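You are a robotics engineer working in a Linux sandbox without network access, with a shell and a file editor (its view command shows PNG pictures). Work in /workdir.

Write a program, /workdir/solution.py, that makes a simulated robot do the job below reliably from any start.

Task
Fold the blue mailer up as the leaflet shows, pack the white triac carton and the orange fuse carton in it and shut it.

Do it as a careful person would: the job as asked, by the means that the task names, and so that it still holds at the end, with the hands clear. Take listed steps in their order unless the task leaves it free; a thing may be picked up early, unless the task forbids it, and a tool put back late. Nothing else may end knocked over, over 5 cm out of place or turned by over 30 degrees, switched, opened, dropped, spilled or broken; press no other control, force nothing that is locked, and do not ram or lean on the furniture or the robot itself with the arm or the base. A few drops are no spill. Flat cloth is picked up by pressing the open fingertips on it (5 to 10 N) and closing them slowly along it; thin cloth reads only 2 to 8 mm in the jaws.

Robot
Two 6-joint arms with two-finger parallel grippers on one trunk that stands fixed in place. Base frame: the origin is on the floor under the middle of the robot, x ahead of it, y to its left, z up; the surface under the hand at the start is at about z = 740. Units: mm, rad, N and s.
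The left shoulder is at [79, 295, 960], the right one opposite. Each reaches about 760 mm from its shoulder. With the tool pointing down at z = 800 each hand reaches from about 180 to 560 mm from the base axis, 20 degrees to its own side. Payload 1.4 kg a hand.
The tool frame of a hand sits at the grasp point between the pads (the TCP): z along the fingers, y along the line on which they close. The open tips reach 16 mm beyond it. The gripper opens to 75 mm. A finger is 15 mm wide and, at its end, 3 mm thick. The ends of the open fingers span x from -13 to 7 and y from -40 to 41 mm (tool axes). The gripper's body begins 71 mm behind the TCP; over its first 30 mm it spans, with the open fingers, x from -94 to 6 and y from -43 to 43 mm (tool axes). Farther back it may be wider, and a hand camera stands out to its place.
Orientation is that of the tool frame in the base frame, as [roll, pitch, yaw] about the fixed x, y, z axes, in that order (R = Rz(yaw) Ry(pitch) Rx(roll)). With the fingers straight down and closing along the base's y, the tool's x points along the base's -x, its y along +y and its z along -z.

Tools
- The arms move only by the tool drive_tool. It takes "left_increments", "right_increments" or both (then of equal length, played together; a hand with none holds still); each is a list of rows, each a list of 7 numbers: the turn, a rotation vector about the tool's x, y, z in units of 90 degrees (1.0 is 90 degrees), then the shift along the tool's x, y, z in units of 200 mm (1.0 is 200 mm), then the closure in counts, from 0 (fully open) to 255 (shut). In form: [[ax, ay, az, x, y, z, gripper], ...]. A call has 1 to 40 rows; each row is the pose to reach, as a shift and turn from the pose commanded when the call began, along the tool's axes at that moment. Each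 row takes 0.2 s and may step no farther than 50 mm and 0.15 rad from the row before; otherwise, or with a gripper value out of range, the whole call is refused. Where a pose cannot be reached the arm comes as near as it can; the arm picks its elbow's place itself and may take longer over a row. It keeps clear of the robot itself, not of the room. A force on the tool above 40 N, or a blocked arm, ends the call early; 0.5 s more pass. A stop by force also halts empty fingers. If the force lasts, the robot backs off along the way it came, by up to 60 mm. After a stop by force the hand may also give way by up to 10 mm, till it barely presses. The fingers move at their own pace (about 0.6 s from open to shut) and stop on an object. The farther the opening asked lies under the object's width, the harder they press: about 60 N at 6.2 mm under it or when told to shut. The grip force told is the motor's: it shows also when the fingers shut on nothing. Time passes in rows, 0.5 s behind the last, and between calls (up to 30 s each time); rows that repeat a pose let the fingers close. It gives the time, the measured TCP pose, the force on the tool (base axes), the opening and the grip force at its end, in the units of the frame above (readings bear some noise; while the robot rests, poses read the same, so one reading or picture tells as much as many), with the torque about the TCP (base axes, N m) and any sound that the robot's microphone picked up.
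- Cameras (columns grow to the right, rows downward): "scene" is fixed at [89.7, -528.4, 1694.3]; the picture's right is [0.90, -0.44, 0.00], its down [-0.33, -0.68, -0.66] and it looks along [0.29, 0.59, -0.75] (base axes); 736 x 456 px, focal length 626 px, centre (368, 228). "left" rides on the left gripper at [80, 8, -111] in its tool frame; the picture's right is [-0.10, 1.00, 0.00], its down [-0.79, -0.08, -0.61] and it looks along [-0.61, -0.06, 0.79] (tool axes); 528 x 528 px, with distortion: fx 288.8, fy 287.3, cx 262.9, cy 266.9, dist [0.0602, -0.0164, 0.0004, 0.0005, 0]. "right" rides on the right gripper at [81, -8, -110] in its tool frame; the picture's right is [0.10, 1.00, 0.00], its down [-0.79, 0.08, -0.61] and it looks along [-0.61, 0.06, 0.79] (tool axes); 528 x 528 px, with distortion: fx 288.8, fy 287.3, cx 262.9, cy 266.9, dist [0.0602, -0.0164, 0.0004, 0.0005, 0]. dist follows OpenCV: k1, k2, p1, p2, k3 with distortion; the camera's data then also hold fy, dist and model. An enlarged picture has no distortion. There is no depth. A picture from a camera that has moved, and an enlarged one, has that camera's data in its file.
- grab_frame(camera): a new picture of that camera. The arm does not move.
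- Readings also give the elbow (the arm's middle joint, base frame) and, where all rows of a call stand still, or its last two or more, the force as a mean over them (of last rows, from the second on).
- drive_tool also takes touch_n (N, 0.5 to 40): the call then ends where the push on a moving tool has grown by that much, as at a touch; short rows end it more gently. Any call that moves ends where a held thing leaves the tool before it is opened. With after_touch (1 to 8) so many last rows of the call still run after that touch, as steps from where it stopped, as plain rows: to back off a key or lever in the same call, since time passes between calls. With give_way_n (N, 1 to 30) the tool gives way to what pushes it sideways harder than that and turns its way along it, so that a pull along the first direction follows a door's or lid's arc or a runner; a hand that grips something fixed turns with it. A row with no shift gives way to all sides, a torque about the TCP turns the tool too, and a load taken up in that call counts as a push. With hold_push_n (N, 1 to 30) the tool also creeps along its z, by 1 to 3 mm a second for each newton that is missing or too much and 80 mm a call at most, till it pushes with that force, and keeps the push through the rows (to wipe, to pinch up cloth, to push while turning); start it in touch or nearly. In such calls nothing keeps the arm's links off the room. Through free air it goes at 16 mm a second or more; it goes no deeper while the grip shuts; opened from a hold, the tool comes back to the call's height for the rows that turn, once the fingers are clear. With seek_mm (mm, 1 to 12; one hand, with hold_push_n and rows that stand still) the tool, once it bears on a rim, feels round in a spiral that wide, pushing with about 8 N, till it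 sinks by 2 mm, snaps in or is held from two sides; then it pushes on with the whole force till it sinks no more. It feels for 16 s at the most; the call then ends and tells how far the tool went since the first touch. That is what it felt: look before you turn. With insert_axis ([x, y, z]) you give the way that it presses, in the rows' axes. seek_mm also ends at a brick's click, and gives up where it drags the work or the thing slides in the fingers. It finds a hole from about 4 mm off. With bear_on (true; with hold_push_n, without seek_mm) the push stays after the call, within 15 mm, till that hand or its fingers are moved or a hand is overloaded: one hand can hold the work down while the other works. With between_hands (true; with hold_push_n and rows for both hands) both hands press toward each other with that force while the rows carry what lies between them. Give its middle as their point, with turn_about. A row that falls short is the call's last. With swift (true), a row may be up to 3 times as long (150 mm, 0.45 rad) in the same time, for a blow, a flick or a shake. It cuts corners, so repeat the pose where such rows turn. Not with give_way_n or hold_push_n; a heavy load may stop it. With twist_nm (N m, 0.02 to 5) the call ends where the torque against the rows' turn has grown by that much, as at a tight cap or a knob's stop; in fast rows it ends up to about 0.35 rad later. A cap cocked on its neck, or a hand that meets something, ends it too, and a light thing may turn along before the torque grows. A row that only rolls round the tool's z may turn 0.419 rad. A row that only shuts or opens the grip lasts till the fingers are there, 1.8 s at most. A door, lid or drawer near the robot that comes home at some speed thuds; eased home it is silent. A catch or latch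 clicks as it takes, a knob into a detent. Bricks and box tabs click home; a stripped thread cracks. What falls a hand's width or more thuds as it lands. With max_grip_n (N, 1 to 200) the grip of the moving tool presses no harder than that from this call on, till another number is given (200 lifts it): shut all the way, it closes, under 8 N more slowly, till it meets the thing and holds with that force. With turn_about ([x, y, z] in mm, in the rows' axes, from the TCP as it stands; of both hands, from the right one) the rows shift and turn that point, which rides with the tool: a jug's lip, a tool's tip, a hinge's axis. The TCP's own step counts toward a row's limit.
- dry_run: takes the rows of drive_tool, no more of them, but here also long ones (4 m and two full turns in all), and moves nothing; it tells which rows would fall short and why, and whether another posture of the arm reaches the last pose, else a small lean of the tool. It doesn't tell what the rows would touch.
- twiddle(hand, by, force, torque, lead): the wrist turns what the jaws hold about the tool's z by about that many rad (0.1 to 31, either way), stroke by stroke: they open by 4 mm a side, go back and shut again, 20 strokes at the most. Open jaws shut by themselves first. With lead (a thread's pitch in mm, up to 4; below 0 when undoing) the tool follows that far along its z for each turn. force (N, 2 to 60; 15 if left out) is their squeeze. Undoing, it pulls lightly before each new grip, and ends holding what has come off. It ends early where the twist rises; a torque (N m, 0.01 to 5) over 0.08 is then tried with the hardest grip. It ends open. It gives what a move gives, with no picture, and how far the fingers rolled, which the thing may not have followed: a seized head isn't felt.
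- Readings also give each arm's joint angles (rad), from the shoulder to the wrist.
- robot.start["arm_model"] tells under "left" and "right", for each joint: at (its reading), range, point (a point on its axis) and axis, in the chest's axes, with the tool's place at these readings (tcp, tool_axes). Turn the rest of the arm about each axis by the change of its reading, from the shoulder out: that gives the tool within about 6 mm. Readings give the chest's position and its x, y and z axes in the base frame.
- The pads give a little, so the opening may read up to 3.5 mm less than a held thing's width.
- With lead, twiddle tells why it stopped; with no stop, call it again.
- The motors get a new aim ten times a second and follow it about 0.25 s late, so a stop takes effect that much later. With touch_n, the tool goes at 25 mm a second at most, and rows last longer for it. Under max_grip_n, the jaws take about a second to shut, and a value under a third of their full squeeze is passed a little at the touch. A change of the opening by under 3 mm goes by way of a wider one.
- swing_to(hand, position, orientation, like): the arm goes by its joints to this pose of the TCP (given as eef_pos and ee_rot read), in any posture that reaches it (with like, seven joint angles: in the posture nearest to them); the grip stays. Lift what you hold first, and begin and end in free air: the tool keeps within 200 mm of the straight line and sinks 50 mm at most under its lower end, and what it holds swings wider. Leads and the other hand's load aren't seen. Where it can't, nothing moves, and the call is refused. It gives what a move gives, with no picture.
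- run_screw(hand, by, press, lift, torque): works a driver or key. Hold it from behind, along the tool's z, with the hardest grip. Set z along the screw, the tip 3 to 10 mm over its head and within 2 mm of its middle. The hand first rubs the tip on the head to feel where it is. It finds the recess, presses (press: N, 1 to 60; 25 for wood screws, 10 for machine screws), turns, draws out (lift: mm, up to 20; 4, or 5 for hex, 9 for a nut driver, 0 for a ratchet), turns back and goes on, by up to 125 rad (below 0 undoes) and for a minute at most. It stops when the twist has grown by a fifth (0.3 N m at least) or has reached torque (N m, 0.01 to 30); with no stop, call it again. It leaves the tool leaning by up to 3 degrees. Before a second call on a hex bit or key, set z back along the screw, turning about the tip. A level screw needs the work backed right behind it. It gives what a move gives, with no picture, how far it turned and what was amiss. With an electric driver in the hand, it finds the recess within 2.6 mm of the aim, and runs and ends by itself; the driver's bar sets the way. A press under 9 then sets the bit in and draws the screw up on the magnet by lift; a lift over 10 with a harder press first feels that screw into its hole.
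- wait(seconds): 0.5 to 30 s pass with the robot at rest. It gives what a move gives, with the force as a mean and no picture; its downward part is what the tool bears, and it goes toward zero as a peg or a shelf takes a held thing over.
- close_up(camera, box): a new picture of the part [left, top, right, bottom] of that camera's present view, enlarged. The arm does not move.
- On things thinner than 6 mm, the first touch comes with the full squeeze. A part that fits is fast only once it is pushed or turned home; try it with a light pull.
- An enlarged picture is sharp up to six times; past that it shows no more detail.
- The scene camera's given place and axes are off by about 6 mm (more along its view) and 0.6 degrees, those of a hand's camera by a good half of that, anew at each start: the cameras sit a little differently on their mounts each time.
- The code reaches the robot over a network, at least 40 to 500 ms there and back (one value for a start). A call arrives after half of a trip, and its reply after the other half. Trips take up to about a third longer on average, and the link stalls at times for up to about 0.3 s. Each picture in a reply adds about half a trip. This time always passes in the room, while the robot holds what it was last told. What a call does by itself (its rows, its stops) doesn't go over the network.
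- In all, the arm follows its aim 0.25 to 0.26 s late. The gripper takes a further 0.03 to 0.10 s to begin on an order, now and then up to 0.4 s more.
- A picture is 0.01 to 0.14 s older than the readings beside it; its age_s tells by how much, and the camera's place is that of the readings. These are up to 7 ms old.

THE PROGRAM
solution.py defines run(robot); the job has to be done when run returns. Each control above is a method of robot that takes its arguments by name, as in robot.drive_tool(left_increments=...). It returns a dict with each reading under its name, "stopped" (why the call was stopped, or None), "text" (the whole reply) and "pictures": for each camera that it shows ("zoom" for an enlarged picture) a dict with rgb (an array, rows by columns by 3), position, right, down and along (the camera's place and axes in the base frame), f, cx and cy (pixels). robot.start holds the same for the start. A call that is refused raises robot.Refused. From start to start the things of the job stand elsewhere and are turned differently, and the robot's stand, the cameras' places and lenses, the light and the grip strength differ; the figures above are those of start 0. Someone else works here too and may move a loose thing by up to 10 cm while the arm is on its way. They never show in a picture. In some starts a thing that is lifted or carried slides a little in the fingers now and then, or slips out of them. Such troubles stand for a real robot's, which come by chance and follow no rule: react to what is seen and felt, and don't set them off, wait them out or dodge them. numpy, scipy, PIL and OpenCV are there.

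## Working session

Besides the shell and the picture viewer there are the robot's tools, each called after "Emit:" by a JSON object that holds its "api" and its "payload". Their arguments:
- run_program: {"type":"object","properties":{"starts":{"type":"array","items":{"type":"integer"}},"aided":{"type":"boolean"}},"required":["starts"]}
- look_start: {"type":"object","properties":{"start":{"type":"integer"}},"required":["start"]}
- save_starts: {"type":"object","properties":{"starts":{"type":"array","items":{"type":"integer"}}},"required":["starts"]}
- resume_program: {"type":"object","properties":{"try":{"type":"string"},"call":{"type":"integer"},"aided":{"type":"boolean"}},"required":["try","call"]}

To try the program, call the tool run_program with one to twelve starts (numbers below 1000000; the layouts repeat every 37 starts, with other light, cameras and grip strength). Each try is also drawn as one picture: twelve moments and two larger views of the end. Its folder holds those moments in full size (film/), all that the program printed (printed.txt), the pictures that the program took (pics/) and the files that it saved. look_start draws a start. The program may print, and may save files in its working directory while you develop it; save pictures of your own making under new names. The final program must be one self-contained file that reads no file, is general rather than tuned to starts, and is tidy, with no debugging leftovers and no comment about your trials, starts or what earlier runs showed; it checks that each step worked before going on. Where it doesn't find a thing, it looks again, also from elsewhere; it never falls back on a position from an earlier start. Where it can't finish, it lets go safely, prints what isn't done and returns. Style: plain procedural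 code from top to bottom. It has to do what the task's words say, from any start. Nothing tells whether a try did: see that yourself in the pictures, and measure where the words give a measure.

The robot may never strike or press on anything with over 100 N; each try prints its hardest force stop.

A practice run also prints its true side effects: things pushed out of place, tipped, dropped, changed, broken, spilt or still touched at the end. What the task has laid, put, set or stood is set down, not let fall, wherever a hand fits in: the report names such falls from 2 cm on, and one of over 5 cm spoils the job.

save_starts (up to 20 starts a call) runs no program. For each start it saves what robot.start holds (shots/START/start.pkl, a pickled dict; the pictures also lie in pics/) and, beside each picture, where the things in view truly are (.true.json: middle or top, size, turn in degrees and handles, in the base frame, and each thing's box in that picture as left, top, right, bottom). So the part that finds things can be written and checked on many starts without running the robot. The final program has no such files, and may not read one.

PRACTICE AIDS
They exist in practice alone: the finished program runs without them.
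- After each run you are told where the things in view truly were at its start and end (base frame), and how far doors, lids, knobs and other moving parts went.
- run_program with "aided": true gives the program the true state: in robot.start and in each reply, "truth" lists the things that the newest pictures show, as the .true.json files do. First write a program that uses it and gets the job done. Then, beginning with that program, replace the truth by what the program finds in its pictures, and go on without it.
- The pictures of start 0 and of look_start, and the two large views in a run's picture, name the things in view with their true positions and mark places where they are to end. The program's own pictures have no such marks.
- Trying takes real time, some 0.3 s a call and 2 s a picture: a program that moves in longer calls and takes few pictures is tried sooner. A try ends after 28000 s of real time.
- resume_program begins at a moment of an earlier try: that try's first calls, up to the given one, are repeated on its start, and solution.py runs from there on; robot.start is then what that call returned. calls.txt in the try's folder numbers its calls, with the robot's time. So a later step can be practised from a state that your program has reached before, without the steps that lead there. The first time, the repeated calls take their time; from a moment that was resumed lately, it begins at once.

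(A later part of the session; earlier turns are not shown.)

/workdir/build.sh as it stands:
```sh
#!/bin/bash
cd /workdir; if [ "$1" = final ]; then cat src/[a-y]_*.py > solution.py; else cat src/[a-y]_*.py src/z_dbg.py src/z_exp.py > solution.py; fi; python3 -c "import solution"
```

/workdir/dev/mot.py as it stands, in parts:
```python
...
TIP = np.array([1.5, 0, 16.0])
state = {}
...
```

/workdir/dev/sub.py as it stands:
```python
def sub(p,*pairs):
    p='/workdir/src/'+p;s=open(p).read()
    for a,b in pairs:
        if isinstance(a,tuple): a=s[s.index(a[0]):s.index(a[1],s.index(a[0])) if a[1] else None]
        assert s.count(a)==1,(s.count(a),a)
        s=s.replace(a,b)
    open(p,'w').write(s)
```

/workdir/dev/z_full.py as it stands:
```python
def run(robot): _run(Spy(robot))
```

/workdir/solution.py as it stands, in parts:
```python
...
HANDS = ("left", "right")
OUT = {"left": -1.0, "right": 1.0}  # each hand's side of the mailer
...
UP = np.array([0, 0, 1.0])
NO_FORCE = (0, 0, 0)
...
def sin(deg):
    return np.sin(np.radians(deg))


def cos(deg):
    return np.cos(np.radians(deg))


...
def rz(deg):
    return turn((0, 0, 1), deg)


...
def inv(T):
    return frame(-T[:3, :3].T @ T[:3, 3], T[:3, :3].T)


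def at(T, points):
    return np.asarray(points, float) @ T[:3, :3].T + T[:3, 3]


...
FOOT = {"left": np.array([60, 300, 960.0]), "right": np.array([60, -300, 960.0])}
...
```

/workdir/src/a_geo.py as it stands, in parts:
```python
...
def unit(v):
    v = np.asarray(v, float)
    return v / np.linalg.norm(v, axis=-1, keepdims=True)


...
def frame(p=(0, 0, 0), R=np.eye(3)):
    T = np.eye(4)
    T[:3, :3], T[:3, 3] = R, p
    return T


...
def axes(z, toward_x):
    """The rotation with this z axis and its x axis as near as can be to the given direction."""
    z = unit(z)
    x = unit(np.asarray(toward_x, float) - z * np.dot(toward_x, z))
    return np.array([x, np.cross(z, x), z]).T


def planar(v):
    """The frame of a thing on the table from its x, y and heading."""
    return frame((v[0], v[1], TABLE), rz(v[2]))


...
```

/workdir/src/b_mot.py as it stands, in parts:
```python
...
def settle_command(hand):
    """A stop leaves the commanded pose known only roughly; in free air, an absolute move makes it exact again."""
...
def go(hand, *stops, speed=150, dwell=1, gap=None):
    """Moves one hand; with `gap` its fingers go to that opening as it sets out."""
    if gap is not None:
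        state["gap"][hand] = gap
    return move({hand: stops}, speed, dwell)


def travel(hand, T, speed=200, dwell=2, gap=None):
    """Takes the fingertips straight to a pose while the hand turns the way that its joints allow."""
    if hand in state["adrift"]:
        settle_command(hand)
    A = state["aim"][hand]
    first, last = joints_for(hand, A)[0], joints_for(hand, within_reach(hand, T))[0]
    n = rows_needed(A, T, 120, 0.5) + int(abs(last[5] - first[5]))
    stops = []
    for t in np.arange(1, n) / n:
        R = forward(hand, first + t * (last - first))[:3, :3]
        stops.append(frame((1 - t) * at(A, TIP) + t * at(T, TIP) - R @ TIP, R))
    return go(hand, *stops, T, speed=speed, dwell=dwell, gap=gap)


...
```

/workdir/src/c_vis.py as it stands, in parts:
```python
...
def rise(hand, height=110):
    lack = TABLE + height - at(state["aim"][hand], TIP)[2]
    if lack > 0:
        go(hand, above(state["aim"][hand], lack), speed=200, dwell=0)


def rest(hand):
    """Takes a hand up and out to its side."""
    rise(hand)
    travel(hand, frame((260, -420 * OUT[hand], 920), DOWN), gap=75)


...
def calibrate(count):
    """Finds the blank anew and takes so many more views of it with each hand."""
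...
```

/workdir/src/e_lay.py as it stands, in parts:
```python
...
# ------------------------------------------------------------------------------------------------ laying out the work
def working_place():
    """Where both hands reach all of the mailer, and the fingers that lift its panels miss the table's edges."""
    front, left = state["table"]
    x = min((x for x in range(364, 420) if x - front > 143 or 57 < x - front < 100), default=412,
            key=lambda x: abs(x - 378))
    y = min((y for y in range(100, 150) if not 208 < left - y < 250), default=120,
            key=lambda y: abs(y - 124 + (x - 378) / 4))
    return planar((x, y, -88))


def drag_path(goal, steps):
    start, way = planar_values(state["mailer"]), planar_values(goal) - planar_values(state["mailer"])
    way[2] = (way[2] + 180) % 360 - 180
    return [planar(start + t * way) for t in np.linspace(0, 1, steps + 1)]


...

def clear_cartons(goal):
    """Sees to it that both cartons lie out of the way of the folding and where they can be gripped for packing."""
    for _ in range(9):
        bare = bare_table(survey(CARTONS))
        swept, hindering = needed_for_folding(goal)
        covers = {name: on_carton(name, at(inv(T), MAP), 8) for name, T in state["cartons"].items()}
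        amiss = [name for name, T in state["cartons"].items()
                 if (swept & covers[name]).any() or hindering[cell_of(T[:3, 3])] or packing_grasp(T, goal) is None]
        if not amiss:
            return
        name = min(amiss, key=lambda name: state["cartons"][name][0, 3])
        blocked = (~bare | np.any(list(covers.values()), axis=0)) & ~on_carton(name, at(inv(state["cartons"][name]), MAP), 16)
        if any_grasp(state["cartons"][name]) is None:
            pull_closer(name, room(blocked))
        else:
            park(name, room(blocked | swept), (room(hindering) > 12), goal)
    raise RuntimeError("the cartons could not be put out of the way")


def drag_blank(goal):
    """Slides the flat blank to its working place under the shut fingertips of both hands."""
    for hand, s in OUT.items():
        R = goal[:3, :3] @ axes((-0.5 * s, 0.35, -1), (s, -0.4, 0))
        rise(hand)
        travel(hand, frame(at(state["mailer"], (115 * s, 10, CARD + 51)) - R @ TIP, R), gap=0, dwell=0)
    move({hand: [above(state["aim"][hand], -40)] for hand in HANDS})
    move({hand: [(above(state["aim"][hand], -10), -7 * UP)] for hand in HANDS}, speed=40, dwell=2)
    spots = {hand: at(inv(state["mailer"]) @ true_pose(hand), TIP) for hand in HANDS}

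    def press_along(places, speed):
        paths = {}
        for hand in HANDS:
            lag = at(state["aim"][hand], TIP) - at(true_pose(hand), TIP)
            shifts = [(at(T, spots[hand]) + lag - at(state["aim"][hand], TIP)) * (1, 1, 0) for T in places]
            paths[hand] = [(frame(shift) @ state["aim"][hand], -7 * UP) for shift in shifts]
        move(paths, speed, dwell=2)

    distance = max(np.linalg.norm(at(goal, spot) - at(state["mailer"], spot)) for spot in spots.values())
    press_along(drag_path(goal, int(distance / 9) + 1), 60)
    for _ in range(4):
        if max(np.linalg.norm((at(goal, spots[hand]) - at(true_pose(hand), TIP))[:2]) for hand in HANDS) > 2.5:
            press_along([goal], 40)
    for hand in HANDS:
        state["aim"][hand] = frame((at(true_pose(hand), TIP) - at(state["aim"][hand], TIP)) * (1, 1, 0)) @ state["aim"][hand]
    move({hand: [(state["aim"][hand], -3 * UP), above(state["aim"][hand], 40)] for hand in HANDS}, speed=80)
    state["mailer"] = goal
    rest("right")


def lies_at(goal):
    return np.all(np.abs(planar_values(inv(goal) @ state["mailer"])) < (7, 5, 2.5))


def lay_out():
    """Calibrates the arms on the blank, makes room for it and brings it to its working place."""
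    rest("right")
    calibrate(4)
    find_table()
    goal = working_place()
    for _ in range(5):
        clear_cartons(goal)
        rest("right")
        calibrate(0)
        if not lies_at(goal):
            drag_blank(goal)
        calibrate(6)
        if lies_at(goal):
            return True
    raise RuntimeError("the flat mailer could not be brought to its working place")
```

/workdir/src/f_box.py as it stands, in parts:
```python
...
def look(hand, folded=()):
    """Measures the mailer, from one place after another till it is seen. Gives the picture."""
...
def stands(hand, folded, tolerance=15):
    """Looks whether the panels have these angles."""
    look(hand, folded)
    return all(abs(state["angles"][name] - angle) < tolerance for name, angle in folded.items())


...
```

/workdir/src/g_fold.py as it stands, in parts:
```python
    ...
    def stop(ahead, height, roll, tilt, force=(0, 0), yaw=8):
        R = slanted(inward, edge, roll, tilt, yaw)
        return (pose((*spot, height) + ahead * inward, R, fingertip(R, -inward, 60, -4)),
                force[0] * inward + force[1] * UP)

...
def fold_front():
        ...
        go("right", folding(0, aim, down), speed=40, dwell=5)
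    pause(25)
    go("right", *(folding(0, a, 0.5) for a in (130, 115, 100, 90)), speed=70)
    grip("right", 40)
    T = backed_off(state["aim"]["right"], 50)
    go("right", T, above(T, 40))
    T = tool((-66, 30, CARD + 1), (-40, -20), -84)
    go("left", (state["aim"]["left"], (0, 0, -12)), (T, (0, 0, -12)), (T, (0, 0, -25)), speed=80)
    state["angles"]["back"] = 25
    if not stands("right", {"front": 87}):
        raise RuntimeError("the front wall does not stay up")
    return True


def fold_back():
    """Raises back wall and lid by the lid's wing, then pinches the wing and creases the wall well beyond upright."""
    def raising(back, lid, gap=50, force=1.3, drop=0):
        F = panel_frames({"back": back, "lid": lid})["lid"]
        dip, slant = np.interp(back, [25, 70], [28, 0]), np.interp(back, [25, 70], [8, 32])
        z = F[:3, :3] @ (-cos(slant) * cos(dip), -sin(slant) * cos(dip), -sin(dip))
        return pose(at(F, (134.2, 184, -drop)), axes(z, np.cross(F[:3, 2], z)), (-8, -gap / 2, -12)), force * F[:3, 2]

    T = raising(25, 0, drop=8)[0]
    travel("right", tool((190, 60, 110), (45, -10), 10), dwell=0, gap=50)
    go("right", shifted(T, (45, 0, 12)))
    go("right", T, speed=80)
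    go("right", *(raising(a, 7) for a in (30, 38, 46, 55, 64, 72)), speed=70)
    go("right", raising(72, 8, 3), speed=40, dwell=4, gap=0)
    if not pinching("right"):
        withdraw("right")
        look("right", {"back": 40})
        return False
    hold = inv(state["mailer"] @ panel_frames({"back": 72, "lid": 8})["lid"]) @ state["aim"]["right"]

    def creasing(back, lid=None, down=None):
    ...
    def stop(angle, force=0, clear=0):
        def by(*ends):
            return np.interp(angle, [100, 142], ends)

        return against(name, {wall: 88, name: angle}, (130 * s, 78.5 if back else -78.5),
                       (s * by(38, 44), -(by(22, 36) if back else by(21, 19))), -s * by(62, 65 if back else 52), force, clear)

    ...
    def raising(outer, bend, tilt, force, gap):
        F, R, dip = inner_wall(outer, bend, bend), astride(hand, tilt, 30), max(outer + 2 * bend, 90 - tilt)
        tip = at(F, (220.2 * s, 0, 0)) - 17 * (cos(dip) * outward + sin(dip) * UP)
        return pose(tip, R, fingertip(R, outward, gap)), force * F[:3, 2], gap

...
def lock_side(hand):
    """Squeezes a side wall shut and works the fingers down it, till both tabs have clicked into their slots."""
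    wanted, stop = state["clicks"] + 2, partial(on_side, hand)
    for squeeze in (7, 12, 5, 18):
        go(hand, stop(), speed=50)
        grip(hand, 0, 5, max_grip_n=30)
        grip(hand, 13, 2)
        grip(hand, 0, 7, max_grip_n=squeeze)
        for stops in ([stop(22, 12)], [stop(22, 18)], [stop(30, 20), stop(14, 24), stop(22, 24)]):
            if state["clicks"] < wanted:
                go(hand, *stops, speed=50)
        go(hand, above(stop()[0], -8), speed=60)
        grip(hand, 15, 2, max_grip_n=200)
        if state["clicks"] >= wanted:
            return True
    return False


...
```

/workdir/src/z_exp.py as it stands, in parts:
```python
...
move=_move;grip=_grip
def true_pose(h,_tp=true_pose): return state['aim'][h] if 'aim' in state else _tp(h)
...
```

View /tmp/m1.png

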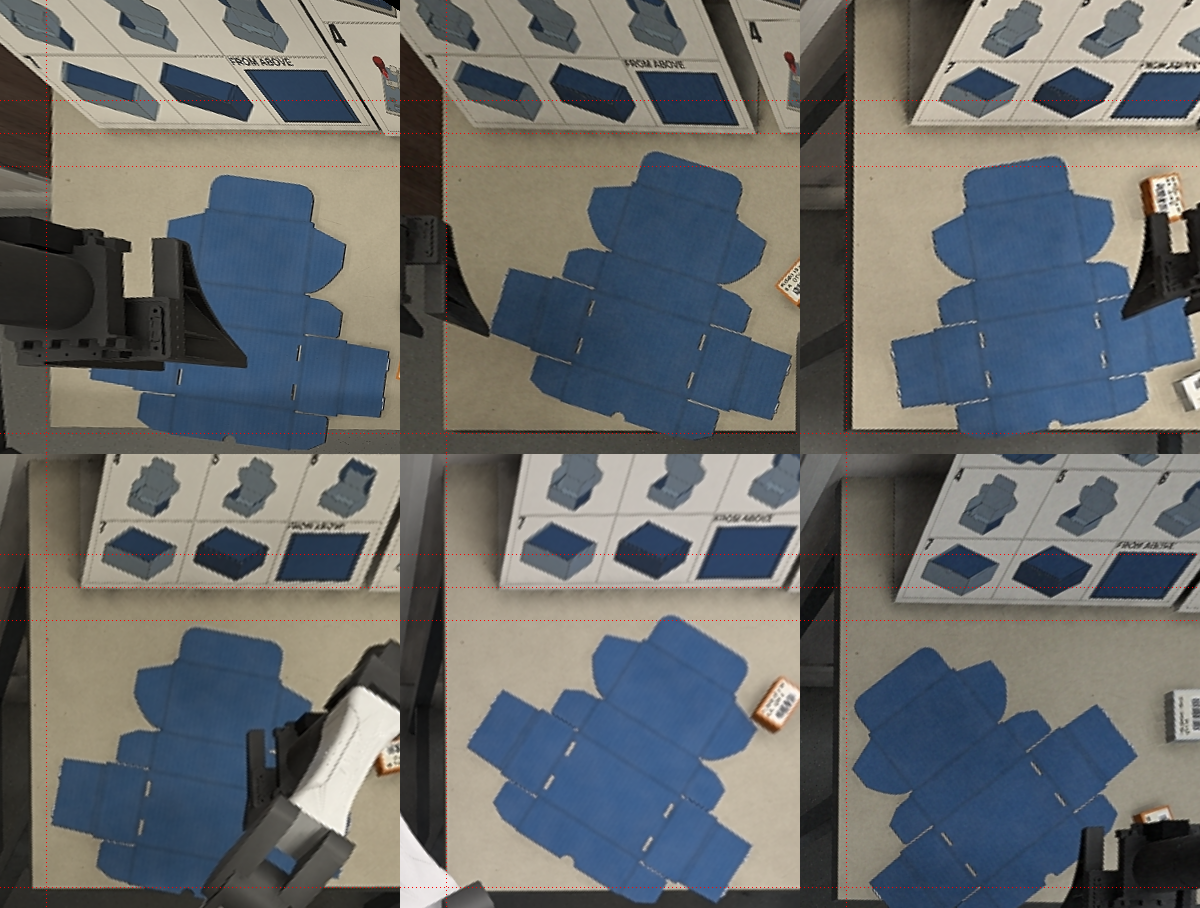

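```bash
cd /workdir; python3 - <<'EOF'
exec(open('dev/sub.py').read())
sub('e_lay.py',(("def working_place","def drag_path"),'''def working_place():
    """Where both hands reach all of the mailer, its flap is clear of the leaflet at the back of the table, and the
    fingers that work on its rims miss the table's edges."""
    front, left = state["table"]
    x = min((x for x in range(340, 420) if 143 < x - front < 157 or 57 < x - front < 100), default=412,
            key=lambda x: abs(x - 378))
    y = min((y for y in range(100, 150) if 170 < left - y < 209 or left - y > 249), default=100,
            key=lambda y: abs(y - 124 + (x - 378) / 4))
    return planar((x, y, -88))


'''),
(("def drag_blank","def lies_at"),'''def beside_ear(hand, place, clear=0, height=0):
    """Shut fingertips on the table at the end of a back ear, as upright as the reach allows."""
    tip = at(place, (OUT[hand] * (144.5 + clear), 76, height))
    ahead = (tip - FOOT[hand]) * (1, 1, 0)
    lean = np.interp(np.linalg.norm(ahead), [430, 640], [0, 30])
    R = axes(sin(lean) * unit(ahead) - cos(lean) * UP - 0.1 * OUT[hand] * place[:3, 0], -place[:3, 1])
    return frame(tip + 5 * sin(lean) * UP - R @ TIP, R)


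def drag_blank(goal):
    """Slides the flat blank to its working place, held lightly between the fingertips of both hands."""
    start = state["mailer"]

    def holding(hand, place, way=NO_FORCE):
        force = -2 * OUT[hand] * place[:3, 0] - 2 * UP + np.asarray(way)
        return beside_ear(hand, place), start[:3, :3].T @ force

    for hand in HANDS:
        rise(hand)
        travel(hand, beside_ear(hand, start, 12, 60), gap=0, dwell=0)
    move({hand: [beside_ear(hand, start, 12, 10)] for hand in HANDS})
    move({hand: [(beside_ear(hand, start, 12), -2 * UP), holding(hand, start)] for hand in HANDS}, speed=25, dwell=2)
    spots = {hand: at(inv(start) @ true_pose(hand), TIP) for hand in HANDS}
    ways = {hand: at(goal, spot) - at(start, spot) for hand, spot in spots.items()}
    path = drag_path(goal, int(max(map(np.linalg.norm, ways.values())) / 9) + 1)[1:]
    move({hand: [holding(hand, T, 0.7 * unit(ways[hand])) for T in path] for hand in HANDS}, speed=50, dwell=2)
    aim = goal
    for _ in range(5):
        left, right = (at(inv(goal) @ true_pose(hand), TIP) - spots[hand] for hand in HANDS)
        off = np.array([*(left + right)[:2] / 2, np.degrees((right - left)[1] / 289)])
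        if np.all(np.abs(off) < (2.5, 2, 0.8)):
            break
        aim = aim @ frame((*-off[:2], 0), rz(-off[2]))
        move({hand: [holding(hand, aim, 0.7 * unit(ways[hand]))] for hand in HANDS}, speed=30, dwell=2)
    move({hand: [beside_ear(hand, goal, 8, 2), beside_ear(hand, goal, 12, 50)] for hand in HANDS}, speed=80)
    state["mailer"] = goal
    rest("right")


'''),
(("    for _ in range(5):\n        clear_cartons(goal)",None),'''    clear_cartons(goal)
    rest("right")
    calibrate(0)
    for _ in range(6):
        if lies_at(goal):
            calibrate(6)
            if lies_at(goal):
                return True
        drag_blank(goal)
        calibrate(0)
    raise RuntimeError("the flat mailer could not be brought to its working place")
'''))
EOF
(echo "DRYPLACES=[(356,130,-88),(340,130,-88),(410,100,-88),(425,90,-88),(364,150,-88)]"; cat dev/z_dry3.py) > src/z_exp.py; ./build.sh
```

```text
(no output)
```

Emit:
{"api": "run_program", "payload": {"starts": [8], "aided": true}}

```text
start 8: the program ran to its end; ended at 45 s after 100 calls; force stops 0; side effects: none; picture: runs/058_start8/film.png
truly, at the start (base frame, mm): blue mailer middle [296.0, 40.0, 741.0], turned -97.0 degrees; white triac carton middle [394.0, -252.0, 749.0], turned -95.0 degrees; blue mailer inside top [300.0, 40.0, 743.0], turned -97.0 degrees; orange fuse carton middle [291.0, -244.0, 749.0], turned 77.0 degrees; blue mailer right inner wall middle [273.0, -150.0, 741.0], turned to 0.0 degrees (shut 90.0, open 0.0); blue mailer right wall top middle [277.0, -117.0, 741.0], turned to 0.0 degrees (shut 90.0, open 0.0); blue mailer right outer wall middle [281.0, -83.0, 741.0], turned to -0.0 degrees (shut 90.0, open 0.0); blue mailer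 right back ear middle [367.0, -84.0, 741.0], turned to 0.0 degrees (shut 90.0, open 0.0); scorched processor middle [285.0, -325.0, 757.0], turned -90.0 degrees; blue mailer right front ear middle [197.0, -63.0, 741.0], turned to -0.0 degrees (shut 90.0, open 0.0); chip stand middle [285.0, -325.0, 747.0], turned -90.0 degrees; blue mailer left inner wall middle [320.0, 230.0, 741.0], turned to 0.0 degrees (shut 90.0, open 0.0); blue mailer right lid wing middle [455.0, -85.0, 741.0], turned to 0.0 degrees (shut 90.0, open 0.0); red thumb nut middle [453.0, -370.0, 790.0], turned -90.0 degrees; blue mailer left wall top middle [316.0, 197.0, 741.0], turned to 0.0 degrees (shut 90.0, open 0.0); blue mailer back wall middle [383.0, 29.0, 741.0], turned to -0.0 degrees (shut 90.0, open 0.0)
truly, at the end (base frame, mm): blue mailer middle [296.0, 40.0, 741.0], turned -97.0 degrees; white triac carton middle [394.0, -252.0, 749.0], turned -95.0 degrees; blue mailer inside top [300.0, 40.0, 743.0], turned -97.0 degrees; orange fuse carton middle [291.0, -244.0, 749.0], turned 77.0 degrees; blue mailer right inner wall middle [273.0, -150.0, 741.0], turned to 0.0 degrees (shut 90.0, open 0.0); blue mailer right wall top middle [277.0, -117.0, 741.0], turned to 0.0 degrees (shut 90.0, open 0.0); blue mailer right outer wall middle [281.0, -83.0, 741.0], turned to -0.0 degrees (shut 90.0, open 0.0); blue mailer right back ear middle [367.0, -84.0, 741.0], turned to 0.0 degrees (shut 90.0, open 0.0); scorched processor middle [285.0, -325.0, 757.0], turned -90.0 degrees; blue mailer right front ear middle [197.0, -63.0, 741.0], turned to -0.0 degrees (shut 90.0, open 0.0); chip stand middle [285.0, -325.0, 747.0], turned -90.0 degrees; blue mailer left inner wall middle [320.0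, 230.0, 741.0], turned to 0.0 degrees (shut 90.0, open 0.0); blue mailer right lid wing middle [455.0, -85.0, 741.0], turned to 0.0 degrees (shut 90.0, open 0.0); red thumb nut middle [453.0, -370.0, 790.0], turned -90.0 degrees; blue mailer left wall top middle [316.0, 197.0, 741.0], turned to 0.0 degrees (shut 90.0, open 0.0); blue mailer back wall middle [383.0, 29.0, 741.0], turned to -0.0 degrees (shut 90.0, open 0.0)
truly, parts that move: blue mailer right inner wall turns from 90 (shut) to 0 (open) degrees: 0 at the start, 0 to 0 on the way, 0 at the end; blue mailer right wall top turns from 90 (shut) to 0 (open) degrees: 0 at the start, 0 to 0 on the way, 0 at the end; blue mailer right outer wall turns from 90 (shut) to 0 (open) degrees: -0 at the start, -0 to -0 on the way, -0 at the end; blue mailer right back ear turns from 90 (shut) to 0 (open) degrees: 0 at the start, 0 to 0 on the way, 0 at the end; blue mailer right front ear turns from 90 (shut) to 0 (open) degrees: -0 at the start, -0 to -0 on the way, -0 at the end; blue mailer left inner wall turns from 90 (shut) to 0 (open) degrees: 0 at the start, 0 to 0 on the way, 0 at the end; blue mailer right lid wing turns from 90 (shut) to 0 (open) degrees: 0 at the start, 0 to 0 on the way, 0 at the end; blue mailer left wall top turns from 90 (shut) to 0 (open) degrees: 0 at the start, 0 to 0 on the way, 0 at the end
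! (356, 130, -88) 556
!   ('lock_side lock_side:1582 l', "the arm would meet the robot's body") 7.0
! (340, 130, -88) 556
!   ('scoop travel:451 r', "the arm would meet the robot's body") 22.0
!   ('fold_front scoop:1347 r', "the arm would meet the robot's body") 5.0
!   ('fold_walls fold_back:1447 r', "the arm would meet the robot's body") 20.0
!   ('lock_side lock_side:1582 r', "the arm would meet the robot's body") 8.0
!   ('fold_walls hold_side:1593 r', "the arm would meet the robot's body") 20.0
!   ('fold_walls fold_side:1556 l', "the arm would meet the robot's body") 29.0
! (410, 100, -88) 561
! (425, 90, -88) 564
! (364, 150, -88) 560
!   ('lock_side lock_side:1582 l', "the arm would meet the robot's body") 15.0
```

```bash
cd /workdir; python3 - <<'EOF'
exec(open('dev/sub.py').read())
sub('e_lay.py',("143 < x - front < 157","143 < x - front < 160"),("< (7, 5, 2.5))","< (7, 4, 2.5))"))
sub('b_mot.py',('''    return go(hand, *stops, T, speed=speed, dwell=dwell, gap=gap)''','''    if not go(hand, *stops, T, speed=speed, dwell=dwell, gap=gap):
        settle_command(hand)
        go(hand, T, speed=speed, dwell=dwell)'''))
sub('g_fold.py',("[stop(30, 20), stop(14, 24), stop(22, 24)]","[stop(13, 22), stop(27, 22), stop(18, 25)]"),
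('''    state["angles"]["back"] = 25
    if not stands("right", {"front": 87}):''','''    look("right", {"front": 87, "back": 25})
    if state["angles"]["front"] < 68:'''),
('''    T = raising(25, 0, drop=8)[0]''','''    start = np.clip(state["angles"]["back"], 16, 60)
    T = raising(start, 0, drop=8)[0]'''),
("for a in (30, 38, 46, 55, 64, 72))","for a in np.linspace(start + 5, 72, 6))"))
EOF
grep -n "travel(" src/*.py | grep -E "if |return |= "; cp dev/z_full.py src/z_exp.py; ./build.sh
```

```text
(no output)
```

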